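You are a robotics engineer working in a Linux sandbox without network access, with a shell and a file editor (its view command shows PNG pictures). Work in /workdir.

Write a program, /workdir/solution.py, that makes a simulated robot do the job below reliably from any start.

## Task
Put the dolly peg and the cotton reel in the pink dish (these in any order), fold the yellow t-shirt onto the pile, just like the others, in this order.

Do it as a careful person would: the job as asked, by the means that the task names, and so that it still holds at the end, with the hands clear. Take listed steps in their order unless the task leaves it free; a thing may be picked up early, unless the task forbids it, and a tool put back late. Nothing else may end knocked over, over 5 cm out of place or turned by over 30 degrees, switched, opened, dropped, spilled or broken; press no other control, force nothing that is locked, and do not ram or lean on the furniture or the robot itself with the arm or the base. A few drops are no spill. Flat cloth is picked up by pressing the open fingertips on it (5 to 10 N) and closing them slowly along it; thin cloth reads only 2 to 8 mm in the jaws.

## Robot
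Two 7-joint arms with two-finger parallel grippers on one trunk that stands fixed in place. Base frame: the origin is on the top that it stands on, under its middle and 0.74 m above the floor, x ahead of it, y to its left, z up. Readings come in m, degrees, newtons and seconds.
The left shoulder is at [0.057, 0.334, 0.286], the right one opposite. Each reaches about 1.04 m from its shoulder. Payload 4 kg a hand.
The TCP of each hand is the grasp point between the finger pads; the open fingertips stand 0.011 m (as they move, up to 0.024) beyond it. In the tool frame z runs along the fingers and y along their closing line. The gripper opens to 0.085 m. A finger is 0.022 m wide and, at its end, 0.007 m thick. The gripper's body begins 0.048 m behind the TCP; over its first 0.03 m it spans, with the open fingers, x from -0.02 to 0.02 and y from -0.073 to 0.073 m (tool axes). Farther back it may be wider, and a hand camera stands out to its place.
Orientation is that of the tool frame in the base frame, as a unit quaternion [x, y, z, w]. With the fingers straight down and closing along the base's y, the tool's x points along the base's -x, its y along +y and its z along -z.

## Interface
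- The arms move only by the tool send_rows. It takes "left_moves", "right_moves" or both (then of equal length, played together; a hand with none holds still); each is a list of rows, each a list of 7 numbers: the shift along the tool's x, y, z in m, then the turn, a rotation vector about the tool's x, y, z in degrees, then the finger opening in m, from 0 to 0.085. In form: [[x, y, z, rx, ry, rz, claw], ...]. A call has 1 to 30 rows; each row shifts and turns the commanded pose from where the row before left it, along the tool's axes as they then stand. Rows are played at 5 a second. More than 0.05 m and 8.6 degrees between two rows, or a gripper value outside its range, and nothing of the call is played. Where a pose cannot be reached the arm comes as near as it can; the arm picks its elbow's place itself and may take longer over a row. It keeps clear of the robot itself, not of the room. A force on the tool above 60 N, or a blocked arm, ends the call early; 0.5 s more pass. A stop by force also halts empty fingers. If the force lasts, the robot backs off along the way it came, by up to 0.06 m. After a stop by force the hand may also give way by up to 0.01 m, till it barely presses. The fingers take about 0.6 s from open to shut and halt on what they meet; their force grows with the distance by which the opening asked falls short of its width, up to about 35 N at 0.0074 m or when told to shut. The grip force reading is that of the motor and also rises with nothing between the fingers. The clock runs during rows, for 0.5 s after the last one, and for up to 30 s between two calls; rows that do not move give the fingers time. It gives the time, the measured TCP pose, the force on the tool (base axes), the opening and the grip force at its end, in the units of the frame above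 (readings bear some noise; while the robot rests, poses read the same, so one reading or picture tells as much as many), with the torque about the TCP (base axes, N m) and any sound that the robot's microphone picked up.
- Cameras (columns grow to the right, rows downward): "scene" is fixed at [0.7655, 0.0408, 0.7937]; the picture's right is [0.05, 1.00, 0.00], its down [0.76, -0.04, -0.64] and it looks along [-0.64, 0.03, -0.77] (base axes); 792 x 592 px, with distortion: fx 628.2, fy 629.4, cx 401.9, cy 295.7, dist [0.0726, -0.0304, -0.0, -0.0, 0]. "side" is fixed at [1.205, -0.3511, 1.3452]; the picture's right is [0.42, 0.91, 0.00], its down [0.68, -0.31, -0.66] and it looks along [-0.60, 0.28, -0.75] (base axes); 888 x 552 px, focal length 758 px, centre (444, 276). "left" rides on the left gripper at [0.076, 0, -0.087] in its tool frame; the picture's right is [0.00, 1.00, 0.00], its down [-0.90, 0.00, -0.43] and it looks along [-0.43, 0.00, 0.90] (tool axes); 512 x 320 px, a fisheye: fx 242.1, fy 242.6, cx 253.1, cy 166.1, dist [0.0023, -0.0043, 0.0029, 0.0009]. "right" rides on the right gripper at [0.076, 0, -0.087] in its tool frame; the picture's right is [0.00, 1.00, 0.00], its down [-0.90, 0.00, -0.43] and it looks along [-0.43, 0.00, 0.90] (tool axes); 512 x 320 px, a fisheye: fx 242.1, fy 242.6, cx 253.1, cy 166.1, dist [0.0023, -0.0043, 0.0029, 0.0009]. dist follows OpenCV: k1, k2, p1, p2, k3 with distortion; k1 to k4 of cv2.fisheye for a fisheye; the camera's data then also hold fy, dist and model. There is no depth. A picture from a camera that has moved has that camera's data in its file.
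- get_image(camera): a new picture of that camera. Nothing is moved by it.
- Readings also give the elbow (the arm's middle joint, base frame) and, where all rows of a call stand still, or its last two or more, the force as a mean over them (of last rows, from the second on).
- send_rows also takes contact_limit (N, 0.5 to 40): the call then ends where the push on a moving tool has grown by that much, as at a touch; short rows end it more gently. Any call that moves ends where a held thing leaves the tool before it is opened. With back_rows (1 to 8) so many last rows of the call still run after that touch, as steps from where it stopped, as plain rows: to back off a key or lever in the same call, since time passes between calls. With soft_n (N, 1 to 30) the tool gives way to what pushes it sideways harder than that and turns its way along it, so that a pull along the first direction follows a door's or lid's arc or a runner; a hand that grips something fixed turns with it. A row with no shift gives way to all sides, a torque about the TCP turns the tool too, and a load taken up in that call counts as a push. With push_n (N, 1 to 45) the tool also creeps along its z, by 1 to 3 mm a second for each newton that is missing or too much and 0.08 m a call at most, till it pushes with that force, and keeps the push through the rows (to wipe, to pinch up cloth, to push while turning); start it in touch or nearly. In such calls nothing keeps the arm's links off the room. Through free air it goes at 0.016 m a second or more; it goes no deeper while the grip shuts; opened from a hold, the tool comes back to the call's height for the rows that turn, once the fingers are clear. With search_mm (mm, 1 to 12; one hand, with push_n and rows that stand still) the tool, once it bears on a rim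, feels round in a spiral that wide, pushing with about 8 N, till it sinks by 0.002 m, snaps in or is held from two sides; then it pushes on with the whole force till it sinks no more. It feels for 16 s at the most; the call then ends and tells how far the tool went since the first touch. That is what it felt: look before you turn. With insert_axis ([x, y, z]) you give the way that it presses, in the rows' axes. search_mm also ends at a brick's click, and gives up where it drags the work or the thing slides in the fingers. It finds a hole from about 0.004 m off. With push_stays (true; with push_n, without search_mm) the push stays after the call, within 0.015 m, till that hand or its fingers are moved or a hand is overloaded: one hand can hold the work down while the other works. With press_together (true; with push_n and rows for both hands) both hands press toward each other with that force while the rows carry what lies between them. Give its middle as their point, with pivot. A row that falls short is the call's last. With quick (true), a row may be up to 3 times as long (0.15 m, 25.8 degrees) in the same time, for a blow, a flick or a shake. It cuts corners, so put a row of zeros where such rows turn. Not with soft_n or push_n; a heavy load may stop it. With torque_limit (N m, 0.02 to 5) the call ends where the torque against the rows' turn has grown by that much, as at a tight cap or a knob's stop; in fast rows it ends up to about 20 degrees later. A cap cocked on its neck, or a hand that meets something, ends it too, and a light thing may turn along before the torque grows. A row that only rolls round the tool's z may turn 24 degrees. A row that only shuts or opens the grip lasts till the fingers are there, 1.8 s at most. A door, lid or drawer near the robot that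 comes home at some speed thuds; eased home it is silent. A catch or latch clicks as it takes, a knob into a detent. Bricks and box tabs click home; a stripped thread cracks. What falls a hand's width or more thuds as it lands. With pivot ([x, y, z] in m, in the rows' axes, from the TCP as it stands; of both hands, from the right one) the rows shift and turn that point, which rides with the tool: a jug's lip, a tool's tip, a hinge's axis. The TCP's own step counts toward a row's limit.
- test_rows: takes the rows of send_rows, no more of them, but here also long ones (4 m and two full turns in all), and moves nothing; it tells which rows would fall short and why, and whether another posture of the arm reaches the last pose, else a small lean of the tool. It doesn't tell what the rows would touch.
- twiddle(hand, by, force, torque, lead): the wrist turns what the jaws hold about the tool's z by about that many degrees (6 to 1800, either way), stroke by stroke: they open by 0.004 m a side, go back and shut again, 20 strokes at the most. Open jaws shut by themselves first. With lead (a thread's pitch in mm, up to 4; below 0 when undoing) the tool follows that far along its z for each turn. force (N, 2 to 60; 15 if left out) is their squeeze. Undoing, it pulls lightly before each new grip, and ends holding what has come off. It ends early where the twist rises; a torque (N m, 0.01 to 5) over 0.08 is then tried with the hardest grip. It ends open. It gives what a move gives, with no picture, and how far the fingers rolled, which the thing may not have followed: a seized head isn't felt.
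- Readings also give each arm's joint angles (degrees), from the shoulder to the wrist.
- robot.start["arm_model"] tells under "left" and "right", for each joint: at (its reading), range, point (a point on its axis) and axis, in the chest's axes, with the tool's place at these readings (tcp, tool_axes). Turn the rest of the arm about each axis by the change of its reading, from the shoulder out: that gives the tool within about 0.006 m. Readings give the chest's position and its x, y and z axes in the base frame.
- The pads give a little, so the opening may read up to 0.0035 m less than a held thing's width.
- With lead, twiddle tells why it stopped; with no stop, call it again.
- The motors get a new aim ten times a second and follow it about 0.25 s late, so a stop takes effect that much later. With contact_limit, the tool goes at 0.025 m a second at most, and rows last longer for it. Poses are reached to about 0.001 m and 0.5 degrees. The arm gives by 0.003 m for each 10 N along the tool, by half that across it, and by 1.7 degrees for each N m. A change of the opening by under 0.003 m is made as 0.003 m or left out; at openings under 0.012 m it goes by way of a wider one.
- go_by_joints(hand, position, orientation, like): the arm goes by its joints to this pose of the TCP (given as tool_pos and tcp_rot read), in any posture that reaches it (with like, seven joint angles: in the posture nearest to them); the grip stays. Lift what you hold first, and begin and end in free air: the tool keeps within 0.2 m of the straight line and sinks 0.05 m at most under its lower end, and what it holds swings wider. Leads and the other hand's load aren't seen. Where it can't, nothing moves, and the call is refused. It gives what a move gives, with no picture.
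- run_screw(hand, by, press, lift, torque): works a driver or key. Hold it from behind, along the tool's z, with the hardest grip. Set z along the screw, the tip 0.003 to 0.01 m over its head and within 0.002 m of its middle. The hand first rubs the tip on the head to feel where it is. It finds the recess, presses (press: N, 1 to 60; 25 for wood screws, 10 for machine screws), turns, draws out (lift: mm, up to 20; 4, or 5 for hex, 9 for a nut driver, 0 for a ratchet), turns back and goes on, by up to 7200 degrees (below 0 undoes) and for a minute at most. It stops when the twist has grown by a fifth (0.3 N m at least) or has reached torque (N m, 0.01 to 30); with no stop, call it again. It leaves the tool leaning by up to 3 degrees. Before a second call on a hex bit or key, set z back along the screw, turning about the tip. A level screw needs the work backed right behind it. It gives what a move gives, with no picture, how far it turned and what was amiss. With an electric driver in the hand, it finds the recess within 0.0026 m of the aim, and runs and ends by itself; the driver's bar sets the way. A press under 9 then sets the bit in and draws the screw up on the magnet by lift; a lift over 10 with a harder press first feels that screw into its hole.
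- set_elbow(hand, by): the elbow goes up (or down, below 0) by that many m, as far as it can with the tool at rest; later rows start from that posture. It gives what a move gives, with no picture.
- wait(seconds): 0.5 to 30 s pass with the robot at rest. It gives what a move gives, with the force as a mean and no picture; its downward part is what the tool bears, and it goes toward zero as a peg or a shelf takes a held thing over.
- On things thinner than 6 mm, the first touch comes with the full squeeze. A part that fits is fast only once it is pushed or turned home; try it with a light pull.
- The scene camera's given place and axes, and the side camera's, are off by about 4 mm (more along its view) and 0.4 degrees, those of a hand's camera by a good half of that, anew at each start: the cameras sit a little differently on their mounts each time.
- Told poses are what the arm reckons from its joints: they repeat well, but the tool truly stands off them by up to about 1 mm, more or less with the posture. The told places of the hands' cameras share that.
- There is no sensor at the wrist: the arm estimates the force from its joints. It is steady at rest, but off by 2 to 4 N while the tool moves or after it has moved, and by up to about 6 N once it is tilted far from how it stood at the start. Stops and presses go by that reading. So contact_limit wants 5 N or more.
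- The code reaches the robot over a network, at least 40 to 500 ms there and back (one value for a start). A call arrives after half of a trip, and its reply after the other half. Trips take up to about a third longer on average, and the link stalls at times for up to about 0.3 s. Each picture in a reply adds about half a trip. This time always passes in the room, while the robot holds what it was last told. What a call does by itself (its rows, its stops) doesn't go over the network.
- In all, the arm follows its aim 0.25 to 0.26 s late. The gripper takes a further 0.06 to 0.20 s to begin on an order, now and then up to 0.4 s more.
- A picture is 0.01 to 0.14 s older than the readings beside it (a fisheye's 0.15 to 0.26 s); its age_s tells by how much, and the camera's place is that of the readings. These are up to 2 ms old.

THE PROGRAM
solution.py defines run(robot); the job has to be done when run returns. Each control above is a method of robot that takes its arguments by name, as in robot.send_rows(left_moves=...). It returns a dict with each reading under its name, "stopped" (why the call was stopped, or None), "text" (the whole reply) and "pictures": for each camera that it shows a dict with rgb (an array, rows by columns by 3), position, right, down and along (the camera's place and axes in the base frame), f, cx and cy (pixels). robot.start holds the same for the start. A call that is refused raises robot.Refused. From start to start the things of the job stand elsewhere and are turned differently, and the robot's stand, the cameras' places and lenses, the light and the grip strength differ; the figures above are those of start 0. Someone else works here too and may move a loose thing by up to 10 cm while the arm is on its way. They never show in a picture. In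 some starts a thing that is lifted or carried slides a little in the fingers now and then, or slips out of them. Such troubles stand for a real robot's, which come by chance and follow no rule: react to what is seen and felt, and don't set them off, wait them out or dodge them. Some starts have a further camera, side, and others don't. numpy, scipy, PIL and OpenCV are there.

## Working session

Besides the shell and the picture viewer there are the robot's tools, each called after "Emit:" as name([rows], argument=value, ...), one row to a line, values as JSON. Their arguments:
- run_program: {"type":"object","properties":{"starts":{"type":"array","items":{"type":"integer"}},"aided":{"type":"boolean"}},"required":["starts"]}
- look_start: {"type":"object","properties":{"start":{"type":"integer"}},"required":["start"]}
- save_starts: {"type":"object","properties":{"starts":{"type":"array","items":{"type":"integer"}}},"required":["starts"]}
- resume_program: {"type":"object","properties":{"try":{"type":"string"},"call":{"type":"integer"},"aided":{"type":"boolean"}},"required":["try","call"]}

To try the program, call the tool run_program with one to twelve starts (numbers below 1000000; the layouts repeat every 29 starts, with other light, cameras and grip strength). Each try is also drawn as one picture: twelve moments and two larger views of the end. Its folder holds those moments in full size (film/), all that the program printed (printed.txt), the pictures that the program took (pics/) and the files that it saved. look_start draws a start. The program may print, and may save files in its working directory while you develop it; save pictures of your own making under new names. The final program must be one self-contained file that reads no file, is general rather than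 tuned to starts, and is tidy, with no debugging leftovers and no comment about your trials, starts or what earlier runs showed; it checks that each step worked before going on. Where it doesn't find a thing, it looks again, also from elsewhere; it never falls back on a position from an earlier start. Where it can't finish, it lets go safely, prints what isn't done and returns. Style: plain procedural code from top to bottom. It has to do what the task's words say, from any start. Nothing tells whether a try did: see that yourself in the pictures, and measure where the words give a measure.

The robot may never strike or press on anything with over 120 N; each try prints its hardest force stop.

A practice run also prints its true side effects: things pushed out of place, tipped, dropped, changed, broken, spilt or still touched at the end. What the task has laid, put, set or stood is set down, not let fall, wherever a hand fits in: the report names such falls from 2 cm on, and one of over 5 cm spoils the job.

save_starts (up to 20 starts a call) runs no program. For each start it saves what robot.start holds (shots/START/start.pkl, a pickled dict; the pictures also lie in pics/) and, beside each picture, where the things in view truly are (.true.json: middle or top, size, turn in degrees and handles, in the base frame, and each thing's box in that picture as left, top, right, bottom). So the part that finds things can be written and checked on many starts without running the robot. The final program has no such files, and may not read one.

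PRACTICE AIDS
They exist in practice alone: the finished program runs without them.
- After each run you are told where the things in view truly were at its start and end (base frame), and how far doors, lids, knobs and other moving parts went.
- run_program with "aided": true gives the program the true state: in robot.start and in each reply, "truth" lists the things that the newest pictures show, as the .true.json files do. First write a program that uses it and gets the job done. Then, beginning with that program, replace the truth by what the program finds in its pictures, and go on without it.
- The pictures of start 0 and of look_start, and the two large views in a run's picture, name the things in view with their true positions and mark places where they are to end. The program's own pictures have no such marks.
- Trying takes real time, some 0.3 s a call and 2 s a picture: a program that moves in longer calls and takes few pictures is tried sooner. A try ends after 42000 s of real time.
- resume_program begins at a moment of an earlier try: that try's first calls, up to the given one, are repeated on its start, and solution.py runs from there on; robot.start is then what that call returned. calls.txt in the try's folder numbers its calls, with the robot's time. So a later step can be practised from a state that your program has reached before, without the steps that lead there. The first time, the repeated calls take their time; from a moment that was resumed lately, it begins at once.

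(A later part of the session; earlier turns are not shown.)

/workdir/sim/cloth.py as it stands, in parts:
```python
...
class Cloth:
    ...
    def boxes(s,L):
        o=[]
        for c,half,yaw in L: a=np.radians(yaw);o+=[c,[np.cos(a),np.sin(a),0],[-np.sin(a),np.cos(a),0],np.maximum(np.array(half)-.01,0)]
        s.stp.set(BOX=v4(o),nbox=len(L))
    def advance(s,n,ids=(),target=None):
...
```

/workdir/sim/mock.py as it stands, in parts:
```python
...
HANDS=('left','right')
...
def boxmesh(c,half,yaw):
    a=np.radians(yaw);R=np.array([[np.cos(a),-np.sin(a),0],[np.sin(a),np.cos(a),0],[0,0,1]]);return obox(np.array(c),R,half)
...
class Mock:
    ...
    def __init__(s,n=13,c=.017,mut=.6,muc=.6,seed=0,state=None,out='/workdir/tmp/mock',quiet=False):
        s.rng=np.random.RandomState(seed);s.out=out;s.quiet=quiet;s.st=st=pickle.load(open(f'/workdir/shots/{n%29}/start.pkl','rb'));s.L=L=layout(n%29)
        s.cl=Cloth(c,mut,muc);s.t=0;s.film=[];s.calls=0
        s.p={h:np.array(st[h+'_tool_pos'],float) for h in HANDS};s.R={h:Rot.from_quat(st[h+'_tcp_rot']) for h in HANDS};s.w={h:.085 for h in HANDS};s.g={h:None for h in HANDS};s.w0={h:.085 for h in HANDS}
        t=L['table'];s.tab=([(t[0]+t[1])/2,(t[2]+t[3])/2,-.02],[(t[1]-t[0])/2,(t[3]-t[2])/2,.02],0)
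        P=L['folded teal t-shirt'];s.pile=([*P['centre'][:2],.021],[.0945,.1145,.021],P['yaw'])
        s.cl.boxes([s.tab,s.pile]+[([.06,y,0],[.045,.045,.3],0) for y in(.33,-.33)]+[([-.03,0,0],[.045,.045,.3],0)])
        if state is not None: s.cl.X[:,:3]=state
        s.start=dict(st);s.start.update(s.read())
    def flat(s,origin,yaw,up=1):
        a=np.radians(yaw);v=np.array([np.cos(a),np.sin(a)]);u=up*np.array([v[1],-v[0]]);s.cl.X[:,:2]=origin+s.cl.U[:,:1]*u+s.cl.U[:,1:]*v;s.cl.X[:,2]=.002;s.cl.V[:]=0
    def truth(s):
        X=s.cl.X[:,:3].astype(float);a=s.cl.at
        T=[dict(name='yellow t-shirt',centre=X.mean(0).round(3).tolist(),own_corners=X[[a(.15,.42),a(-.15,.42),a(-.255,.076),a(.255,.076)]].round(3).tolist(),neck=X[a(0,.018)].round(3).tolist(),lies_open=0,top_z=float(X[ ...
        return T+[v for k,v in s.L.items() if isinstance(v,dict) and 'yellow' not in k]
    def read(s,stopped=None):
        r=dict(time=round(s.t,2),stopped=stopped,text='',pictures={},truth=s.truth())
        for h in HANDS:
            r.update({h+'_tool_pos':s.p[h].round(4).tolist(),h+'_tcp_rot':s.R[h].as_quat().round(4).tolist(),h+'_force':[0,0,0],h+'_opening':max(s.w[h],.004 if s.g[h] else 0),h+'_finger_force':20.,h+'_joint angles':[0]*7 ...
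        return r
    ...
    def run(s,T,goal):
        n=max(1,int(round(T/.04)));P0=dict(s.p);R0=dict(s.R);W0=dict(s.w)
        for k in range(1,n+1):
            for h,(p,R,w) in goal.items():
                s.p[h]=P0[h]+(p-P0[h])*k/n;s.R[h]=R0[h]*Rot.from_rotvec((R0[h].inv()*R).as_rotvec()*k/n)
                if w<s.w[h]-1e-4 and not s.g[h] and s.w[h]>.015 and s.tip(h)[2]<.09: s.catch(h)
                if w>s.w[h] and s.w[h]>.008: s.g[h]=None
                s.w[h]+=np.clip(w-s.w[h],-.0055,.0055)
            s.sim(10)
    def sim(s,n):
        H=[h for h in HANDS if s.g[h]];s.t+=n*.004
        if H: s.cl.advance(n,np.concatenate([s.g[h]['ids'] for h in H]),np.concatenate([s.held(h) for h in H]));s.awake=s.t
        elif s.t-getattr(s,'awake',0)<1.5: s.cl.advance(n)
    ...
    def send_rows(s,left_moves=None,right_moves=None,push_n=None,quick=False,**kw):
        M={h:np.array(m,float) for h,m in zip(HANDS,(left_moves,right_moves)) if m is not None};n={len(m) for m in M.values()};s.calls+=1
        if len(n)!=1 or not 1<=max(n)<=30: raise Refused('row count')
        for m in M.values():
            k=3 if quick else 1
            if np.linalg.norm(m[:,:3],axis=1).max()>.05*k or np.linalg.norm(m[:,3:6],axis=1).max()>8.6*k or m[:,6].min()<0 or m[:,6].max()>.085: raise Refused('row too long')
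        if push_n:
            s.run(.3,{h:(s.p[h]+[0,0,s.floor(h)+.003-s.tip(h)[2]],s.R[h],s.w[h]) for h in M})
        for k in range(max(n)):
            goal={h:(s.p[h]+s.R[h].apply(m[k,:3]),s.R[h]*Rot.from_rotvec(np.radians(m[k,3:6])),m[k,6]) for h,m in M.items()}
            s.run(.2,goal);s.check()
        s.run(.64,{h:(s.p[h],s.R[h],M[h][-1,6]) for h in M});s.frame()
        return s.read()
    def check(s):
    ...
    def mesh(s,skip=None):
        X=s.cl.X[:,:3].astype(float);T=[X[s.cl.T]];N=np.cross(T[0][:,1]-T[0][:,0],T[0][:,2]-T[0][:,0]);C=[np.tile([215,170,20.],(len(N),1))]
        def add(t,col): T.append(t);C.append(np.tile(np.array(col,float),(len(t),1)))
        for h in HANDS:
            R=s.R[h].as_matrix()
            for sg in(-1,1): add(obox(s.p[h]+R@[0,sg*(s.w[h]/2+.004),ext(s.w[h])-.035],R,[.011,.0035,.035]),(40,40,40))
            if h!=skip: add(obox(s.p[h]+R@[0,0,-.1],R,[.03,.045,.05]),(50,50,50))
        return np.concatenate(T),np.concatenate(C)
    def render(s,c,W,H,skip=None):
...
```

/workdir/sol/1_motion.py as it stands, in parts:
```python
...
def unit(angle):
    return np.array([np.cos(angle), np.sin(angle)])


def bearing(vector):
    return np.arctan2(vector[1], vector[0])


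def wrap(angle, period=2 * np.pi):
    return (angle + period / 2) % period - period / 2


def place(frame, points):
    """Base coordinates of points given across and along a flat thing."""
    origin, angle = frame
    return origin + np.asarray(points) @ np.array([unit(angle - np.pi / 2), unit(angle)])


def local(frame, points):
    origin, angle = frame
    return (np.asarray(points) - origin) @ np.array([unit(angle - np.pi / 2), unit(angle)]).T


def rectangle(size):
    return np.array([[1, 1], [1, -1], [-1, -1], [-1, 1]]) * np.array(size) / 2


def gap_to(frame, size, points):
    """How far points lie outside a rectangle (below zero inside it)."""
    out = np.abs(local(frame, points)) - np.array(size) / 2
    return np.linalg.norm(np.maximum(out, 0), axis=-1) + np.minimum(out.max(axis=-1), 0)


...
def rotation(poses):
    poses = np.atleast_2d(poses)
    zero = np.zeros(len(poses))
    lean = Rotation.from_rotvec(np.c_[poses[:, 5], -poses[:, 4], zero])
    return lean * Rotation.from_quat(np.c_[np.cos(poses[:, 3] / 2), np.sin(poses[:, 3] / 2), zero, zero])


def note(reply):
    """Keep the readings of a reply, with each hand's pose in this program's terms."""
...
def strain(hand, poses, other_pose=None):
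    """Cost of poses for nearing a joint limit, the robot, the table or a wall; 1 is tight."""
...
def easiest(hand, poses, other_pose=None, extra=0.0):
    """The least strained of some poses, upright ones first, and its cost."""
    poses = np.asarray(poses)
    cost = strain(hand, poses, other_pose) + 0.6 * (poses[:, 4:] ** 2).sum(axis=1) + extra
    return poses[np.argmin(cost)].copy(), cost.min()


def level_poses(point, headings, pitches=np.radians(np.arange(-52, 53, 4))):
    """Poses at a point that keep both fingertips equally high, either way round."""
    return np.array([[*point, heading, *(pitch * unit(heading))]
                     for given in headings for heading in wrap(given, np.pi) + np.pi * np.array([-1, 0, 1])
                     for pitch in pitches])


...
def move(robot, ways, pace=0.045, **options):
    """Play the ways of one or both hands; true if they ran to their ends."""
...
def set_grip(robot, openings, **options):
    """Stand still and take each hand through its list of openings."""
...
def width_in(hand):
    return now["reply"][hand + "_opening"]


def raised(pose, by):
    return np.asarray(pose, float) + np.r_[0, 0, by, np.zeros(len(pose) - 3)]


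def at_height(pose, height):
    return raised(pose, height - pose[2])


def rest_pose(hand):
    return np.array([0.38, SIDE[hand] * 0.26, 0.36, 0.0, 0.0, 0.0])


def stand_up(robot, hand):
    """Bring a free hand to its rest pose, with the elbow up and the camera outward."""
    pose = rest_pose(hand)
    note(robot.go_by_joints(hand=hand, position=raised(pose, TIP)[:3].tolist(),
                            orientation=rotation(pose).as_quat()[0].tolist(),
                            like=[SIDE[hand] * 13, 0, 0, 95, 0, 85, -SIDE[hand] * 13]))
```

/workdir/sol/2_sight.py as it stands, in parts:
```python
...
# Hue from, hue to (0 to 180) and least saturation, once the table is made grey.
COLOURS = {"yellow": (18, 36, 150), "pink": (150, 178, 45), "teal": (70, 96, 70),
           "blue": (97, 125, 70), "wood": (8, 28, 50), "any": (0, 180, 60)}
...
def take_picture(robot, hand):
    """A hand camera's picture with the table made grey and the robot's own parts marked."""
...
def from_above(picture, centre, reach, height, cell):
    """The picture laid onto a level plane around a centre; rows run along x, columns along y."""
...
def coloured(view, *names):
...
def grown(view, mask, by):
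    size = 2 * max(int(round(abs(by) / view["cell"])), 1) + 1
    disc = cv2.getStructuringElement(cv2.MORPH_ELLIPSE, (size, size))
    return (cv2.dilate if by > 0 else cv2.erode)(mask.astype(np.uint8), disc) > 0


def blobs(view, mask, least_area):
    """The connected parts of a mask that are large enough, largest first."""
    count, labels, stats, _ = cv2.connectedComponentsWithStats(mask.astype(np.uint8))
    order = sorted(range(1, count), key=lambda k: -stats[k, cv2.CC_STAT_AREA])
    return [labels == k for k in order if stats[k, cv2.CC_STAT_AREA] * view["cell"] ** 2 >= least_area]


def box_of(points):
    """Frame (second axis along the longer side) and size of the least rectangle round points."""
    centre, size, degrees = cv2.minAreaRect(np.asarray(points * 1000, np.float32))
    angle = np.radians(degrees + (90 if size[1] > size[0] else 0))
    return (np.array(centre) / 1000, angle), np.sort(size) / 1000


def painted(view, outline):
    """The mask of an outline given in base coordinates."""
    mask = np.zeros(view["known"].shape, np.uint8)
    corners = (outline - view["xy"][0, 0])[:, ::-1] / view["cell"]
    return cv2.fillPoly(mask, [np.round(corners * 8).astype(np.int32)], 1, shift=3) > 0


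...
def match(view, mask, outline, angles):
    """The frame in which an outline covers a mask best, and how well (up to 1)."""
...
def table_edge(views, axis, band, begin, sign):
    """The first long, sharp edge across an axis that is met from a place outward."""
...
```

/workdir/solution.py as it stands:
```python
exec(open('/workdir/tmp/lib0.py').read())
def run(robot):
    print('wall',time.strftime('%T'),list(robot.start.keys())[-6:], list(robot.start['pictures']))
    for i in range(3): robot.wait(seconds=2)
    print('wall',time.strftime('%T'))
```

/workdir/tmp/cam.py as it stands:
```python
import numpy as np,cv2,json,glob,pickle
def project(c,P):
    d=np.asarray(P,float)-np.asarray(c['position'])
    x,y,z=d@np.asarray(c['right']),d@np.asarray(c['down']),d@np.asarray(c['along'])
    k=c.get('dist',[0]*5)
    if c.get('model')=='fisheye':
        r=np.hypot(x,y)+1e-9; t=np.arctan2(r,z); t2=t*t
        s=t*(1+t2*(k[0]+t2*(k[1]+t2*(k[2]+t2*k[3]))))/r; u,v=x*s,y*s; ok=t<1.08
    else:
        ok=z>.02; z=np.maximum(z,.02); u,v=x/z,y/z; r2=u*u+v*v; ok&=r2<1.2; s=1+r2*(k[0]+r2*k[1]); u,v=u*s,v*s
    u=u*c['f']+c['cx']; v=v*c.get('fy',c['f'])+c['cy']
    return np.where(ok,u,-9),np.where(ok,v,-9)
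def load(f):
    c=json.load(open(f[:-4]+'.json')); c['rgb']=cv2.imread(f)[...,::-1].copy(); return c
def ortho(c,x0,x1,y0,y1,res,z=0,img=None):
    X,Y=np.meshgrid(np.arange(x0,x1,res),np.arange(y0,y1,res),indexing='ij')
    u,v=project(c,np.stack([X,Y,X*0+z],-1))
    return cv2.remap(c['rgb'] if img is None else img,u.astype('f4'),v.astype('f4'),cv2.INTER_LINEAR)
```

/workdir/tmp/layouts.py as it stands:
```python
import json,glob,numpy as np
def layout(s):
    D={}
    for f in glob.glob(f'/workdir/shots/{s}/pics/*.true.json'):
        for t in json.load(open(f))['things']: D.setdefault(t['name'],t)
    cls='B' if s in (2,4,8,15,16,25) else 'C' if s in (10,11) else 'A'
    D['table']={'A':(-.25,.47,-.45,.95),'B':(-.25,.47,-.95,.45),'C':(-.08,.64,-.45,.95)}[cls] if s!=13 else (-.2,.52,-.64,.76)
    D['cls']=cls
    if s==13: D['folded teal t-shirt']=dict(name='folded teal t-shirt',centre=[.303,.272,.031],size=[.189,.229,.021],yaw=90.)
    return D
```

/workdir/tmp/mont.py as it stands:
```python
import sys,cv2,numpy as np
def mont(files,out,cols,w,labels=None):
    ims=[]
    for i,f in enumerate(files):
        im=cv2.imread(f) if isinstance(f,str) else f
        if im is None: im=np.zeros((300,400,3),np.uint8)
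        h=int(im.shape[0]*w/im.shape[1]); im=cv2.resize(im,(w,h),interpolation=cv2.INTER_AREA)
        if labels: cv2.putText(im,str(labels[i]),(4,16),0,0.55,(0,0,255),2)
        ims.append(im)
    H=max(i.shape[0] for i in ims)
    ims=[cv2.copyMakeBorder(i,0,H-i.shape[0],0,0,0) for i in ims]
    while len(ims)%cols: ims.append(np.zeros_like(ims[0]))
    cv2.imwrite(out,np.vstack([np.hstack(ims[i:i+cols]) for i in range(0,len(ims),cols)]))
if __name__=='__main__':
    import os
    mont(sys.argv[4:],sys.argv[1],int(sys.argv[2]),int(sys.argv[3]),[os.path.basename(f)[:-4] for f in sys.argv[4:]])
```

```bash
cd /workdir/sol; sed -i 's/"yellow": (18, 36, 150)/"yellow": (19, 34, 140)/' 2_sight.py; cat > 3_things.py <<'E'


# ---------------------------------------------------------------- finding things

DISH_SIZE, DISH_RIM = (0.10, 0.15), 0.035
PILE_SIZE, PILE_TOP = (0.189, 0.229), 0.042
HEIGHT = {"peg": 0.008, "reel": 0.021, "dish": DISH_RIM, "pile": PILE_TOP, "shirt": 0.025}
POSTS = np.array([SHOULDER["left"][:2], SHOULDER["right"][:2], TRUNK])
POST_RADIUS = 0.052


def survey(robot):
    """Raise both hands, measure the table and keep the pictures for finding things."""
    for hand in sorted(HANDS, key=lambda name: SIDE[name] * now[name][1]):
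        stand_up(robot, hand)
    for outward in (False, True):
        low, high = now["table"]
        extent = {"left": high[1], "right": -low[1]}
        ways = {hand: [([0.42, SIDE[hand] * (max(extent[hand] - 0.4, 0.1) if outward else 0.26), 0.38, 0], 0.0)]
                for hand in HANDS}
        move(robot, ways)
        now["pictures"] += [take_picture(robot, hand) for hand in HANDS]
        now["table"] = (np.full(2, -np.inf), np.full(2, np.inf))
        views = [from_above(picture, (0.25, 0), (0.5, 1.15), 0, 0.004) for picture in now["pictures"]]
        front = table_edge(views, 0, (-0.35, 0.35), 0.3, 1) or 0.58
        ends = [table_edge(views, 1, (-0.05, front - 0.01), sign * 0.385, sign) or sign * 0.85 for sign in (-1, 1)]
        floor = np.mean([coloured(view, "wood")[view["seen"] & (view["xy"][..., 0] > front)].sum() for view in views])
        ahead = 0.25 if floor * views[0]["cell"] ** 2 > 0.02 else 0.02
        now["table"] = (np.array([-0.16, ends[0]]), np.array([front, ends[1]]))
        now["room"] = (now["table"][0] - 0.04, now["table"][1] + [ahead, 0.04])
    rest(robot, HANDS)


def rest(robot, hands):
    for hand in hands:
        if now[hand][2] < 0.12:
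            move(robot, {hand: [(at_height(now[hand][:3], 0.14), None)]})
    move(robot, {hand: [(rest_pose(hand), None)] for hand in hands})


def spot(picture, name, centre, reach, cell):
    """Frame of a thing in one picture and how fully it shows, or None."""
    view = from_above(picture, centre, reach, HEIGHT[name], cell)
    if name in ("peg", "reel"):
        large = sum(blobs(view, coloured(view, "yellow", "pink", "teal"), 0.003), np.zeros_like(view["known"])) > 0
        mask = coloured(view, "wood", "blue", "yellow") & ~grown(view, large, 0.005)
        mask = grown(view, grown(view, grown(view, mask, 0.003), -0.006), 0.003) & grown(view, view["known"], -0.004)
        found = []
        for blob in blobs(view, mask, 0.0005):
            frame, size = box_of(view["xy"][blob])
            blue = (blob & coloured(view, "blue")).sum() / blob.sum()
            if "dish" in now and gap_to(now["dish"], DISH_SIZE, frame[0]) < 0 or size[1] > 0.13:
                continue
            if name == "peg" and blue < 0.05 and size[1] > 0.06 and size[0] < 0.03:
                found.append((frame, 1 - abs(size[1] - 0.096) * 10 - abs(size[0] - 0.016) * 20))
            if name == "reel" and 0.022 < size[0] < 0.05 and (blue > 0.1 or size[1] < 0.05):
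                found.append((frame, 0.7 + min(blue, 0.3) - abs(size[0] - 0.032) * 20))
        return max(found, key=lambda entry: entry[1], default=None)
    colour = {"dish": "pink", "pile": "teal", "shirt": "yellow"}[name]
    parts = blobs(view, coloured(view, colour), 0.002 if name == "dish" else 0.008)
    if not parts:
        return None
    mask = grown(view, grown(view, parts[0], 0.02), -0.02)
    frame, size = box_of(view["xy"][mask])
    if name == "shirt":
        return frame, (grown(view, mask, 0.01) & view["known"]).sum() / grown(view, mask, 0.01).sum()
    view = from_above(picture, frame[0], 0.2, HEIGHT[name], 0.002)
    mask = grown(view, grown(view, coloured(view, colour), 0.004), -0.004)
    if name == "dish":
        points = view["xy"][grown(view, mask, -0.003)]
        mask = painted(view, cv2.convexHull(points.astype(np.float32))[:, 0]) & view["known"] | mask if len(points) else mask
    outline = rectangle(DISH_SIZE if name == "dish" else PILE_SIZE)
    frame, _ = match(view, mask, outline, np.radians(np.arange(0, 180, 9)))
    frame, fit = match(view, mask, outline, frame[1] + np.radians(np.arange(-6, 6.1, 1.5)))
    shape = painted(view, place(frame, outline))
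    return frame, fit * (shape & view["known"]).sum() / shape.sum()


def look_at(robot, hand, point, height):
    """Picture from a free hand whose camera stands about that high over a point."""
    outward = bearing(point[:2] - SHOULDER[hand][:2])
    poses = []
    for heading in outward + np.radians([0, -30, 30, -60, 60]):
        for lean in ([0.0, 0.0], *(np.radians(tilt) * unit(outward) for tilt in (-30, -15, 15, 30, 45))):
            pose = np.r_[0, 0, 0, heading, lean]
            gaze, camera = rotation(pose).apply([[-0.17, 0, 0.985], [0.076, 0, -0.111]])
            pose[:3] = np.r_[point[:2], 0] - gaze * height - camera
            poses.append(pose)
    pose, _ = easiest(hand, poses, extra=0.1 * (np.array(poses)[:, 3] - outward) ** 2)
    first = [(at_height(now[hand][:3], 0.13), None)] if now[hand][2] < 0.1 else []
    move(robot, {hand: first + [(pose, None)]})
    return take_picture(robot, hand)


def nearest_hand(point):
    return "left" if point[1] > 0 else "right"


def find(robot, name):
    """Frame of a thing, from the pictures at hand or from new ones, checked by a near look."""
    low, high = now["table"]
    lookouts = [(x, y) for x in (0.3, 0.08) for y in np.linspace(low[1] + 0.2, high[1] - 0.2, 4)]
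    pictures = now["pictures"]
    for lookout in [None, *lookouts]:
        if lookout is not None:
            rest(robot, [OTHER[nearest_hand(lookout)]])
            pictures = [look_at(robot, nearest_hand(lookout), np.array(lookout), 0.45)]
        found = [spot(picture, name, (low + high) / 2, (high - low) / 2, 0.003) for picture in pictures]
        for frame, _ in sorted(filter(None, found), key=lambda entry: -entry[1])[:2]:
            hand = nearest_hand(frame[0])
            rest(robot, [OTHER[hand]])
            for _ in range(3):
                picture = look_at(robot, hand, frame[0], 0.3 if name in ("peg", "reel", "dish") else 0.42)
                near = spot(picture, name, frame[0], 0.25, 0.002)
                if near is None:
                    break
                moved, frame = np.linalg.norm(near[0][0] - frame[0]), near[0]
                if near[1] > 0.55 and moved < 0.05:
                    now["latest"] = picture
                    return frame
    return None


def find_pile(robot):
    """The pile's frame, with its second axis running from the collar to the fold."""
    frame = find(robot, "pile")
    if frame is None:
        return None
    view = from_above(now["latest"], frame[0], 0.18, PILE_TOP, 0.0015)
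    shade = np.log(view["rgb"][..., 1].astype(np.float32) + 5)
    lines = np.abs(cv2.GaussianBlur(shade, (0, 0), 1.5) - cv2.GaussianBlur(shade, (0, 0), 5))
    inner = grown(view, coloured(view, "teal"), -0.014)
    across, along = np.moveaxis(local(frame, view["xy"]), -1, 0)
    marks = [lines[inner & (np.abs(across) < 0.055) & (sign * along > 0.04)].mean() for sign in (-1, 1)]
    return frame[0], frame[1] + (0 if marks[0] > marks[1] else np.pi)


# ---------------------------------------------------------------- the peg, the reel and the dish

# Place in the dish (across, along), opening to come down with, and the width in the jaws.
SMALL = {"reel": ((0.017, 0.027), 0.058, 0.031), "peg": ((-0.017, -0.008), 0.042, 0.015)}
CARRY_HEIGHT = 0.053


def plan_carry(name, frame, dish, hands=HANDS):
    """Hand and poses to take a small thing and to set it in the dish, with the same pitch."""
    view = from_above(now["latest"], frame[0], 0.1, 0.015, 0.004)
    clutter = view["xy"][coloured(view, "any")]
    clutter = clutter[gap_to(frame, (0.03, 0.11) if name == "peg" else (0.055, 0.055), clutter) > 0]
    grasps = [frame[1]] if name == "peg" else np.radians(np.arange(0, 180, 15))
    sets = [dish[1]] if name == "peg" else dish[1] + np.radians([60, 75, 90, 105, 120])
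    choices = []
    for hand in hands:
        for pitch in np.radians(np.arange(-45, 46, 7.5)):
            takes = level_poses([*frame[0], 0.004], grasps, [pitch])
            fingers = frame[0] + 0.034 * np.array([unit(takes[:, 3] + turn).T for turn in (np.pi / 2, -np.pi / 2)])
            room = np.linalg.norm(fingers[:, :, None] - clutter, axis=-1).min(axis=(0, 2), initial=1)
            idle = rest_pose(OTHER[hand])
            take, cost = easiest(hand, takes, idle, np.maximum(1 - room / 0.025, 0) ** 2 * 2 + 0.02 * takes[:, 3] ** 2)
            puts = level_poses([*place(dish, SMALL[name][0]), 0.009], sets, [pitch])
            put, more = easiest(hand, puts, idle, 0.03 * (puts[:, 3] - take[3]) ** 2)
            choices.append((cost + more + 0.3 * np.linalg.norm(frame[0] - SHOULDER[hand][:2]), hand, take, put))
    return min(choices, key=lambda choice: choice[0])[1:]


def follow(pose, old, new):
    """A pose carried along with a thing from one frame to another."""
    turn = new[1] - old[1]
    lean = np.linalg.norm(pose[4:]) * unit(bearing(pose[4:]) + turn)
    return np.r_[place(new, local(old, pose[:2])), pose[2], pose[3] + turn, lean]


def same_way(frame, like):
    """A symmetric thing's frame, turned by half a turn if that brings it nearer to another."""
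    return frame[0], like[1] + wrap(frame[1] - like[1], np.pi)


def contents(picture, dish):
    """Area of the wood and thread that show inside the dish."""
    view = from_above(picture, dish[0], 0.12, 0.015, 0.0015)
    inside = gap_to(dish, DISH_SIZE, view["xy"]) < -0.004
    return (grown(view, coloured(view, "wood", "blue", "yellow"), -0.0015) & inside).sum() * view["cell"] ** 2


def find_dish(robot):
    """Measure the dish anew and keep its frame."""
    frame = None
    if "dish" in now:
        hand = nearest_hand(now["dish"][0])
        now["latest"] = look_at(robot, hand, now["dish"][0], 0.3)
        found = spot(now["latest"], "dish", now["dish"][0], 0.25, 0.002)
        frame = found[0] if found and found[1] > 0.75 else None
    frame = frame or find(robot, "dish")
    if frame is not None:
        now["dish"] = same_way(frame, now.get("dish", frame))
    return frame is not None


def take_small(robot, name, frame):
    """Grasp the peg or the reel; gives the hand and the pose to set it down in, or None."""
    opening, width = SMALL[name][1:]
    hand, take, put = plan_carry(name, frame, now["dish"])
    rest(robot, [OTHER[hand]])
    for height in (0.13, 0.06):
        move(robot, {hand: [(at_height(take, height), opening)]})
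        now["latest"] = take_picture(robot, hand)
        seen = spot(now["latest"], name, frame[0], 0.16, 0.001)
        if seen is None or np.linalg.norm(seen[0][0] - frame[0]) > 0.02:
            return None
        if height > 0.1:
            frame = seen[0]
            _, take, put = plan_carry(name, frame, now["dish"], [hand])
    move(robot, {hand: [(take, opening)]}, contact_limit=12)
    if now[hand][2] < 0.012:
        set_grip(robot, {hand: [0.0, 0.0]})
        if width - 0.008 < width_in(hand) < width + 0.014:
            return hand, put
        set_grip(robot, {hand: [opening]})
    move(robot, {hand: [(at_height(now[hand], 0.13), None)]})
    return None


def set_in_dish(robot, name, hand, put):
    """Carry what the hand holds low over the table and set it down in the dish."""
    width = width_in(hand)
    over = at_height(put, CARRY_HEIGHT)
    move(robot, {hand: [(at_height(now[hand], CARRY_HEIGHT), None)]}, pace=0.02)
    for _ in range(3):
        if width_in(hand) < width - 0.007:
            break
        move(robot, {hand: [(over, None)]}, pace=0.03)
        seen = spot(take_picture(robot, hand), "dish", now["dish"][0], 0.25, 0.002)
        if seen and np.linalg.norm(seen[0][0] - now["dish"][0]) < 0.012:
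            break
        move(robot, {hand: [(raised(over, 0.12), None)]}, pace=0.03)
        seen = spot(take_picture(robot, hand), "dish", now["dish"][0], 0.3, 0.002)
        if seen and seen[1] > 0.5:
            dish = same_way(seen[0], now["dish"])
            put, over = follow(put, now["dish"], dish), follow(over, now["dish"], dish)
            now["dish"] = dish
    if width_in(hand) > width - 0.007:
        move(robot, {hand: [(put, None)]}, contact_limit=7)
    set_grip(robot, {hand: [width + 0.011] * 2})
    move(robot, {hand: [(at_height(now[hand], 0.07), None), (at_height(now[hand], 0.13), 0.0)]}, pace=0.025)


def put_in_dish(robot, name):
    """Put the peg or the reel in the dish and see that it lies there."""
    for _ in range(6):
        if not find_dish(robot):
            return False
        before = contents(now["latest"], now["dish"])
        frame = find(robot, name)
        if frame is None:
            return False
        held = take_small(robot, name, frame)
        if held:
            set_in_dish(robot, name, *held)
            rest(robot, [held[0]])
            if find_dish(robot) and contents(now["latest"], now["dish"]) > before + 0.0003:
                return True
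        rest(robot, HANDS)
        now["pictures"] = [take_picture(robot, hand) for hand in HANDS] + now["pictures"][2:]
    return False


def dish_way_gap(start, goal, obstacles):
    """Least gap between the dish, sliding from one frame to another, and some points."""
    frames = [(start[0] + s * (goal[0] - start[0]), start[1] + s * (goal[1] - start[1])) for s in np.linspace(0.15, 1, 7)]
    return min(min(gap_to(frame, DISH_SIZE, POSTS).min() - POST_RADIUS,
                   gap_to(frame, DISH_SIZE, obstacles).min(initial=1)) for frame in frames)


def plan_slide(goals, costs):
    """Hand, rim grip and goal for sliding the dish to the best of some frames."""
    dish, choices = now["dish"], []
    for goal, cost in zip(goals, costs):
        for hand in HANDS:
            for rim, along in (((0.047, -0.025), 0), ((-0.047, -0.025), 0), ((0.01, -0.072), np.pi / 2)):
                grips = level_poses([*place(dish, rim), 0.022], [dish[1] + along], np.radians([-30, -15, 0, 15, 30]))
                idle = rest_pose(OTHER[hand])
                middle = ((dish[0] + goal[0]) / 2, (dish[1] + goal[1]) / 2)
                later = sum(strain(hand, [follow(grip, dish, frame) for grip in grips], idle) for frame in (middle, goal))
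                grip, total = easiest(hand, grips, idle, later)
                choices.append((cost + total + 0.3 * np.linalg.norm(dish[0] - SHOULDER[hand][:2]), hand, grip, goal))
    return min(choices, key=lambda choice: choice[0])[1:]


def slide_dish(robot, goals, costs):
    """Slide the dish by its rim to one of some frames and see that it got there."""
    for _ in range(4):
        hand, grip, goal = plan_slide(goals, costs)
        rest(robot, [OTHER[hand]])
        move(robot, {hand: [(at_height(grip, 0.14), 0.026)]})
        seen = spot(take_picture(robot, hand), "dish", now["dish"][0], 0.25, 0.002)
        if seen and np.linalg.norm(seen[0][0] - now["dish"][0]) < 0.01:
            move(robot, {hand: [(at_height(grip, 0.055), None)]})
            if move(robot, {hand: [(grip, None)]}, contact_limit=8):
                set_grip(robot, {hand: [0.012, 0.0, 0.0]})
                move(robot, {hand: [(raised(follow(grip, now["dish"], goal), 0.001), None)]}, pace=0.018)
                now["dish"] = (goal[0] + now[hand][:2] - follow(grip, now["dish"], goal)[:2], goal[1])
                set_grip(robot, {hand: [0.024] * 2})
            move(robot, {hand: [(at_height(now[hand], 0.07), None), (at_height(now[hand], 0.13), 0.0)]}, pace=0.025)
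        rest(robot, [hand])
        if not find_dish(robot):
            return False
        if np.linalg.norm(now["dish"][0] - goal[0]) < 0.02 and abs(now["dish"][1] - goal[1]) < 0.2:
            return True
    return False


def make_room(robot, zone, obstacles):
    """Slide the dish out of the zone (frame and size) where the shirt will be spread."""
    dish, (low, high) = now["dish"], now["table"]
    rim = rectangle(DISH_SIZE)
    if gap_to(*zone, place(dish, rim)).min() > 0.03:
        return True
    options = []
    for x in np.arange(low[0] + 0.05, high[0], 0.025):
        for y in np.arange(low[1] + 0.05, high[1], 0.025):
            for turn in np.radians([0, -30, 30, -60, 60, -90, 90]):
                goal = (np.array([x, y]), dish[1] + turn)
                corners = place(goal, rim)
                if (corners > low + 0.012).all() and (corners < high - 0.012).all():
                    clear = min(gap_to(*zone, corners).min(), 0.07)
                    options.append((25 * (0.07 - clear) + np.linalg.norm(goal[0] - dish[0]) + 0.1 * abs(turn), goal))
    options.sort(key=lambda option: option[0])
    free = []
    for cost, goal in options:
        fresh = all(np.linalg.norm(goal[0] - other[0]) + 0.07 * abs(goal[1] - other[1]) > 0.05 for _, other in free)
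        if fresh and dish_way_gap(dish, goal, obstacles) > 0.012:
            free.append((cost, goal))
            if len(free) == 20:
                break
    return bool(free) and slide_dish(robot, [goal for _, goal in free], [cost for cost, _ in free])
E
cat > 9_run.py <<'E'


def begin(robot):
    now.clear()
    now.update(grip={hand: 0.085 for hand in HANDS}, gain={}, pictures=[],
               table=(np.array([-0.16, -0.4]), np.array([0.5, 0.4])),
               room=(np.array([-0.2, -0.44]), np.array([0.6, 0.44])))
    note(robot.start)


def run(robot):
    begin(robot)
    survey(robot)
    log('table', now['table'], now['room'])
    now['pile'] = find_pile(robot)
    log('pile', now['pile'][0], np.degrees(now['pile'][1]))
    heap = find(robot, 'shirt')
    view = from_above(now['latest'], heap[0], 0.2, 0.025, 0.01)
    obstacles = view['xy'][coloured(view, 'yellow', 'teal')]
    for name in ('reel', 'peg'):
        ok = put_in_dish(robot, name)
        log(name, ok, now.get('dish'))
        print(name, ok, end=' ')
    low, high = now['table']
    side = np.sign(now['pile'][0][1] - (low[1] + high[1]) / 2)
    edge = (side * place(now['pile'], rectangle(PILE_SIZE))[:, 1]).min()
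    mid = side * min(0, edge - 0.26)
    home = now['dish']
    zone = ((np.array([0.35, mid]), np.pi / 2), (0.52, 0.56))
    print('room', make_room(robot, zone, obstacles), np.round(now['dish'][0], 2), end=' ')
    log('parked', now['dish'])
    if np.linalg.norm(now['dish'][0] - home[0]) > 0.02:
        print('back', slide_dish(robot, [home], [0]))
    rest(robot, HANDS)
E
cat > dev.py <<'E'


import time as _time, json as _json, traceback as _tb
np.set_printoptions(precision=3, suppress=True, linewidth=220)
_T0 = _time.time()
def log(*a):
    with open('log.txt', 'a') as f: print(*a, file=f)
def _truth(r):
    t = r.get('truth')
    return t if isinstance(t, list) else (t or {}).get('things', [])
class Spy:
    def __init__(s, robot): s.r = robot; s.start = robot.start; s.Refused = robot.Refused; s.n = 0; s.truth = {t['name']: t for t in _truth(robot.start)}
    def __getattr__(s, name):
        def call(**kw):
            import inspect
            who = '/'.join(f.function for f in inspect.stack(0)[1:5] if f.function not in ('move', 'set_grip', '<listcomp>', 'run', '_run'))
            s.n += 1
            try: r = getattr(s.r, name)(**kw)
            except s.Refused as e: log(s.n, name, who, 'REFUSED', e); raise
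            for t in _truth(r): s.truth[t['name']] = t
            opts = {k: (len(v) if k.endswith('moves') else v) for k, v in kw.items() if k not in ('position', 'orientation', 'like')}
            line = f"{s.n} t={r.get('time', 0):.1f} real={_time.time() - _T0:.0f} {who} {opts}"
            if name == 'get_image':
                with open('state_%03d.json' % s.n, 'w') as f: _json.dump({'poses': {h: now[h].tolist() for h in HANDS}, 'open': {h: width_in(h) for h in HANDS}, 'gain': {h: g.tolist() for h, g in now['gain'].items()}, 'table': np.array(now['table']).tolist(), 'truth': _truth(r), 'who': who}, f)
            elif 'left_tool_pos' in r:
                for h in HANDS:
                    if h + '_moves' in kw or kw.get('hand') == h:
                        line += f"\n      {h[0]} {r[h + '_tool_pos']} F{r[h + '_force']} o{r[h + '_opening']} g{r[h + '_finger_force']} q{[round(q) for q in r[h + '_joint angles']]}"
                if r['stopped']: line += '\n      STOP ' + str(r['stopped'])
                for l in r['text'].split('\n'):
                    if l and not l.startswith(('time', 'left_', 'right_', 'chest', 'truth')) and 'joints allow' not in l: line += '\n      # ' + l[:300]
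            log(line)
            return r
        return call
_run = run
def run(robot):
    global SPY
    SPY = Spy(robot)
    try: _run(SPY)
    except Exception:
        log(_tb.format_exc()); print(_tb.format_exc()[-300:])
E
cat > build.sh <<'E'
cd /workdir/sol; cat [1-9]_*.py > /workdir/tmp/clean.py; cat /workdir/tmp/clean.py dev.py > /workdir/solution.py; python -c "import ast;ast.parse(open('/workdir/solution.py').read())"
E
sh build.sh; cd /workdir; python - <<'E'
# extend the mock with rigid things
s=open('sim/mock.py').read()
s=s.replace("""        return np.concatenate(T),np.concatenate(C)""","""        for n,col in (('dolly peg',(200,170,115)),('cotton reel',(200,170,115)),('pink dish',(215,125,160))):
            t=s.L.get(n)
            if not t: continue
            c,z=np.array(t['centre']),np.array(t['size'])/2
            if 'dish' in n:
                a=np.radians(t['yaw']);u=np.array([np.cos(a),np.sin(a),0]);v=np.array([-u[1],u[0],0])
                for k in(-1,1): add(boxmesh(c+k*u*.047,[.003,.075,.0175],t['yaw']),col);add(boxmesh(c+k*v*.072,[.05,.003,.0175],t['yaw']),col)
                for i in(-2,-1,0,1,2):
                    for j in(-1,0,1): add(boxmesh(c*[1,1,0]+u*j*.03+v*i*.028-[0,0,.004],[.016,.015,.002],t['yaw']),col)
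            elif 'peg' in n:
                a=np.radians(t['yaw'])
                for k in(-1,0,1): add(boxmesh(c+k*.032*np.array([np.cos(a),np.sin(a),0]),[.016,.008,.008],t['yaw']),col)
            else:
                for yaw in(0,30,60):
                    add(boxmesh(c,[.0105,.0105,.015],yaw),(40,90,170))
                    for k in(-1,1): add(boxmesh(c+[0,0,k*.018],[.012,.012,.003],yaw),col)
        return np.concatenate(T),np.concatenate(C)""")
s=s.replace("""                s.w[h]+=np.clip(w-s.w[h],-.0055,.0055)
""","""                s.w[h]+=np.clip(w-s.w[h],-.0055,.0055);s.rigid(h,w)
""")
s=s.replace("    def sim(s,n):","""    def rigid(s,h,w):
        tip=s.p[h]+s.R[h].apply([0,0,.024]);x=s.R[h].apply([0,1,0]);yaw=np.degrees(np.arctan2(x[1],x[0]));k=s.hold.get(h)
        if k:
            t=s.L[k[0]]
            if w>k[3]: del s.hold[h];print('   put',k[0],np.round(t['centre'],3));t['centre'][2]=t['size'][2]/2+.002;return
            old=np.array(t['centre']),t['yaw'];t['centre']=(s.p[h]+s.R[h].apply(k[1])).tolist();t['yaw']=yaw+k[2];s.w[h]=k[3]
            if 'dish' in k[0]:
                for n in('dolly peg','cotton reel'):
                    o=s.L[n];d=np.array(o['centre'])-old[0]
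                    if np.hypot(*d[:2])<.06: o['centre']=(t['centre']+Rot.from_euler('z',t['yaw']-old[1],degrees=True).apply(d)).tolist();o['yaw']+=t['yaw']-old[1]
        elif w<s.w[h] and tip[2]<.03:
            for n,wd in(('dolly peg',.015),('cotton reel',.031),('pink dish',.005)):
                t=s.L.get(n)
                if not t: continue
                d=Rot.from_euler('z',-t['yaw'],degrees=True).apply(tip-t['centre'])
                if s.w[h]<wd+.006 and (np.hypot(*d[:2])<.012 if wd>.01 else abs(max(abs(d[0])-.047,abs(d[1])-.072))<.008): s.hold[h]=(n,s.R[h].inv().apply(t['centre']-s.p[h]),t['yaw']-yaw,wd);break
    def sim(s,n):""")
s=s.replace("s.cl=Cloth(c,mut,muc);","s.hold={};s.cl=Cloth(c,mut,muc);")
s=s.replace("""        if state is not None: s.cl.X[:,:3]=state
""","""        if state is not None: s.cl.X[:,:3]=state
        else: s.heap(L['yellow t-shirt']['centre'][:2],seed)
        s.awake=-9
""")
s=s.replace("    def flat(s,","""    def heap(s,at,seed):
        f='/workdir/sim/heap%d.npy'%seed
        if not os.path.exists(f):
            c=Cloth(.017,.6,.6);c.boxes([([0,0,-.02],[2,2,.02],0)]);r=np.random.RandomState(seed);i=[r.randint(c.n)];p=c.X[i,:3].astype(float);p[0,2]=.55;c.advance(600,i,p);c.advance(300,i,p)
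            for z in np.linspace(.5,.07,8): c.advance(70,i,np.array([[*(p[0,:2]+r.randn(2)*.035),z]]))
            c.advance(300);np.save(f,c.X[:,:3])
        X=np.load(f);X[:,:2]+=at-X[:,:2].mean(0);s.cl.X[:,:3]=X
    def flat(s,""")
s=s.replace("np.linalg.norm(m[:,:3],axis=1).max()>.05*k","np.linalg.norm(m[:,:3],axis=1).max()>.0499*k")
s=s.replace("s.frame()\n        return s.read()","s.t-s.awake<2 and s.frame()\n        return s.read()")
open('sim/mock.py','w').write(s)
s=open('tmp/layouts.py').read()
s=s.replace("(-.25,.47,-.45,.95)","(-.23,.49,-.45,.95)").replace("(-.25,.47,-.95,.45)","(-.23,.49,-.95,.45)").replace("(-.08,.64,-.45,.95)","(-.1,.62,-.45,.95)")
open('tmp/layouts.py','w').write(s)
E
cat > sim/go.py <<'E'
import sys,os
from mock import *
from mont import mont
n=int(sys.argv[1]);seed=int(sys.argv[2]) if len(sys.argv)>2 else 0
d=f'/workdir/tmp/mock/x_start{n}';os.makedirs(d,exist_ok=True);os.chdir(d);os.system('rm -f *')
G={};exec(compile(open('/workdir/solution.py').read(),'/workdir/solution.py','exec'),G)
m=Mock(n,seed=seed);t=time.time();G['run'](m);print('sim %.0f real %.0f calls %d'%(m.t,time.time()-t,m.calls))
if m.film: mont(m.film[-48:],'film.png',8,250)
E
cd sim; for n in 0 2; do python go.py $n; done; head -60 /workdir/tmp/mock/x_start0/log.txt | cut -c1-200
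```

```text
t[OTHER[hand]][:6])
  File "/workdir/solution.py", line 153, in relax
    poses = np.c_[np.tile(pose[:4], (len(change), 1)), before[4:] + change]
                                                       ~~~~~~~~~~~^~~~~~~~
ValueError: operands could not be broadcast together with shapes (3,) (121,2) 

sim 0 real 0 calls 0
t[OTHER[hand]][:6])
  File "/workdir/solution.py", line 153, in relax
    poses = np.c_[np.tile(pose[:4], (len(change), 1)), before[4:] + change]
                                                       ~~~~~~~~~~~^~~~~~~~
ValueError: operands could not be broadcast together with shapes (3,) (121,2) 

sim 0 real 0 calls 0
1 t=0.0 real=4 stand_up/survey {'hand': 'right'}
      r [0.38, -0.26, 0.384] F[0, 0, 0] o0.085 g20.0 q[0, 0, 0, 0, 0, 0, 0]
2 t=0.0 real=4 stand_up/survey {'hand': 'left'}
      l [0.38, 0.26, 0.384] F[0, 0, 0] o0.085 g20.0 q[0, 0, 0, 0, 0, 0, 0]
Traceback (most recent call last):
  File "/workdir/solution.py", line 800, in run
    try: _run(SPY)
         ~~~~^^^^^
  File "/workdir/solution.py", line 740, in run
    survey(robot)
    ~~~~~~^^^^^^^
  File "/workdir/solution.py", line 413, in survey
    move(robot, ways)
    ~~~~^^^^^^^^^^^^^
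  File "/workdir/solution.py", line 188, in move
    tracks = plan(ways)
  File "/workdir/solution.py", line 178, in plan
    pose = relax(hand, pose, last[hand], last[OTHER[hand]][:6])
  File "/workdir/solution.py", line 153, in relax
    poses = np.c_[np.tile(pose[:4], (len(change), 1)), before[4:] + change]
                                                       ~~~~~~~~~~~^~~~~~~~
ValueError: operands could not be broadcast together with shapes (3,) (121,2) 
```

```bash
cd /workdir/sol; sed -i 's/before\[4:\] + change/before[4:6] + change/' 1_motion.py; sh build.sh; cd ../sim; (python go.py 0 > /tmp/o0 2>&1 & python go.py 2 > /tmp/o2 2>&1; wait; cat /tmp/o0 /tmp/o2);  grep -v '^      ' /workdir/tmp/mock/x_start0/log.txt | cut -c1-150 | head -90
```

```text
   put cotton reel [ 0.173 -0.153  0.026]
reel True    put dolly peg [ 0.203 -0.194  0.013]
peg True    put pink dish [-0.06  -0.175  0.019]
room True [-0.06 -0.18]    put pink dish [ 0.195 -0.175  0.02 ]
back True
sim 140 real 6 calls 62
(most recent call last):
  File "/workdir/solution.py", line 800, in run
    try: _run(SPY)
         ~~~~^^^^^
  File "/workdir/solution.py", line 743, in run
    log('pile', now['pile'][0], np.degrees(now['pile'][1]))
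                ~~~~~~~~~~~^^^
TypeError: 'NoneType' object is not subscriptable

sim 51 real 2 calls 25
1 t=0.0 real=0 stand_up/survey {'hand': 'right'}
2 t=0.0 real=0 stand_up/survey {'hand': 'left'}
3 t=0.8 real=0 survey {'left_moves': 1, 'right_moves': 1}
4 t=1.2 real=1 take_picture/survey {'camera': 'left'}
5 t=1.5 real=1 take_picture/survey {'camera': 'right'}
6 t=3.5 real=1 survey {'left_moves': 7, 'right_moves': 7}
7 t=3.8 real=1 take_picture/survey {'camera': 'left'}
8 t=4.2 real=1 take_picture/survey {'camera': 'right'}
9 t=6.2 real=1 rest/survey {'left_moves': 7, 'right_moves': 7}
table (array([-0.16, -0.45]), array([0.49, 0.95])) (array([-0.2 , -0.49]), array([0.74, 0.99]))
10 t=7.0 real=1 rest/find/find_pile {'right_moves': 1}
11 t=9.1 real=1 look_at/find/find_pile {'left_moves': 7}
12 t=9.4 real=1 take_picture/look_at/find/find_pile {'camera': 'left'}
pile [0.263 0.536] 178.5
13 t=10.2 real=2 rest/find {'right_moves': 1}
14 t=13.1 real=2 look_at/find {'left_moves': 11}
15 t=13.4 real=2 take_picture/look_at/find {'camera': 'left'}
16 t=15.0 real=2 rest/find/find_dish {'left_moves': 5}
17 t=17.1 real=2 look_at/find/find_dish {'right_moves': 7}
18 t=17.4 real=2 take_picture/look_at/find/find_dish {'camera': 'right'}
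19 t=18.2 real=2 rest/find/put_in_dish {'left_moves': 1}
20 t=20.1 real=2 look_at/find/put_in_dish {'right_moves': 6}
21 t=20.4 real=2 take_picture/look_at/find/put_in_dish {'camera': 'right'}
22 t=22.0 real=2 rest/take_small/put_in_dish {'right_moves': 5}
23 t=24.9 real=2 take_small/put_in_dish {'left_moves': 11}
24 t=25.2 real=2 take_picture/take_small/put_in_dish {'camera': 'left'}
25 t=26.2 real=2 take_small/put_in_dish {'left_moves': 2}
26 t=26.6 real=2 take_picture/take_small/put_in_dish {'camera': 'left'}
27 t=27.6 real=2 take_small/put_in_dish {'left_moves': 2, 'contact_limit': 12}
28 t=28.6 real=2 take_small/put_in_dish {'left_moves': 2}
29 t=29.9 real=2 set_in_dish/put_in_dish {'left_moves': 3}
30 t=32.5 real=2 set_in_dish/put_in_dish {'left_moves': 10}
31 t=32.8 real=2 take_picture/set_in_dish/put_in_dish {'camera': 'left'}
32 t=33.7 real=2 set_in_dish/put_in_dish {'left_moves': 1, 'contact_limit': 7}
33 t=34.7 real=2 set_in_dish/put_in_dish {'left_moves': 2}
34 t=36.4 real=2 set_in_dish/put_in_dish {'left_moves': 5}
35 t=39.4 real=2 rest/put_in_dish {'left_moves': 12}
36 t=41.4 real=2 look_at/find_dish/put_in_dish {'right_moves': 7}
37 t=41.8 real=2 take_picture/look_at/find_dish/put_in_dish {'camera': 'right'}
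reel True (array([ 0.196, -0.176]), np.float64(2.9845130209103035))
38 t=42.6 real=3 look_at/find_dish/put_in_dish {'right_moves': 1}
39 t=42.9 real=3 take_picture/look_at/find_dish/put_in_dish {'camera': 'right'}
40 t=43.8 real=3 rest/find/put_in_dish {'left_moves': 1}
41 t=50.4 real=3 look_at/find/put_in_dish {'right_moves': 30}
42 t=52.4 real=3 look_at/find/put_in_dish {'right_moves': 7}
43 t=52.8 real=3 take_picture/look_at/find/put_in_dish {'camera': 'right'}
44 t=59.4 real=3 rest/find/put_in_dish {'right_moves': 30}
45 t=61.6 real=3 look_at/find/put_in_dish {'left_moves': 8}
46 t=62.0 real=3 take_picture/look_at/find/put_in_dish {'camera': 'left'}
47 t=62.8 real=3 rest/take_small/put_in_dish {'right_moves': 1}
48 t=65.8 real=3 take_small/put_in_dish {'left_moves': 12}
49 t=66.2 real=3 take_picture/take_small/put_in_dish {'camera': 'left'}
50 t=67.2 real=3 take_small/put_in_dish {'left_moves': 2}
51 t=67.5 real=3 take_picture/take_small/put_in_dish {'camera': 'left'}
52 t=68.6 real=3 take_small/put_in_dish {'left_moves': 2, 'contact_limit': 12}
53 t=69.6 real=3 take_small/put_in_dish {'left_moves': 2}
54 t=70.8 real=3 set_in_dish/put_in_dish {'left_moves': 3}
55 t=73.1 real=3 set_in_dish/put_in_dish {'left_moves': 8}
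56 t=73.4 real=3 take_picture/set_in_dish/put_in_dish {'camera': 'left'}
57 t=74.2 real=3 set_in_dish/put_in_dish {'left_moves': 1, 'contact_limit': 7}
58 t=75.3 real=3 set_in_dish/put_in_dish {'left_moves': 2}
59 t=76.9 real=3 set_in_dish/put_in_dish {'left_moves': 5}
60 t=80.0 real=3 rest/put_in_dish {'left_moves': 12}
61 t=82.0 real=3 look_at/find_dish/put_in_dish {'right_moves': 7}
62 t=82.3 real=3 take_picture/look_at/find_dish/put_in_dish {'camera': 'right'}
peg True (array([ 0.196, -0.175]), np.float64(2.9845130209103035))
63 t=84.4 real=6 rest/slide_dish/make_room {'right_moves': 7}
64 t=90.0 real=6 slide_dish/make_room {'left_moves': 25}
65 t=90.3 real=6 take_picture/slide_dish/make_room {'camera': 'left'}
66 t=92.2 real=6 slide_dish/make_room {'left_moves': 6}
67 t=93.0 real=6 slide_dish/make_room {'left_moves': 1, 'contact_limit': 8}
68 t=94.2 real=6 slide_dish/make_room {'left_moves': 3}
69 t=97.9 real=6 slide_dish/make_room {'left_moves': 15}
70 t=98.9 real=6 slide_dish/make_room {'left_moves': 2}
71 t=100.6 real=6 slide_dish/make_room {'left_moves': 5}
72 t=106.2 real=6 rest/slide_dish/make_room {'left_moves': 25}
73 t=110.4 real=6 look_at/find_dish/slide_dish {'right_moves': 18}
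74 t=110.8 real=6 take_picture/look_at/find_dish/slide_dish {'camera': 'right'}
parked (array([-0.059, -0.175]), np.float64(2.9845130209103035))
75 t=115.0 real=6 rest/slide_dish {'right_moves': 18}
76 t=120.6 real=6 slide_dish {'left_moves': 25}
77 t=121.0 real=6 take_picture/slide_dish {'camera': 'left'}
78 t=122.0 real=6 slide_dish {'left_moves': 2}
79 t=122.8 real=6 slide_dish {'left_moves': 1, 'contact_limit': 8}
80 t=124.1 real=6 slide_dish {'left_moves': 3}
81 t=127.7 real=6 slide_dish {'left_moves': 15}
82 t=128.8 real=6 slide_dish {'left_moves': 2}
83 t=130.4 real=6 slide_dish {'left_moves': 5}
84 t=136.0 real=6 rest/slide_dish {'left_moves': 25}
85 t=138.1 real=6 look_at/find_dish/slide_dish {'right_moves': 7}
```

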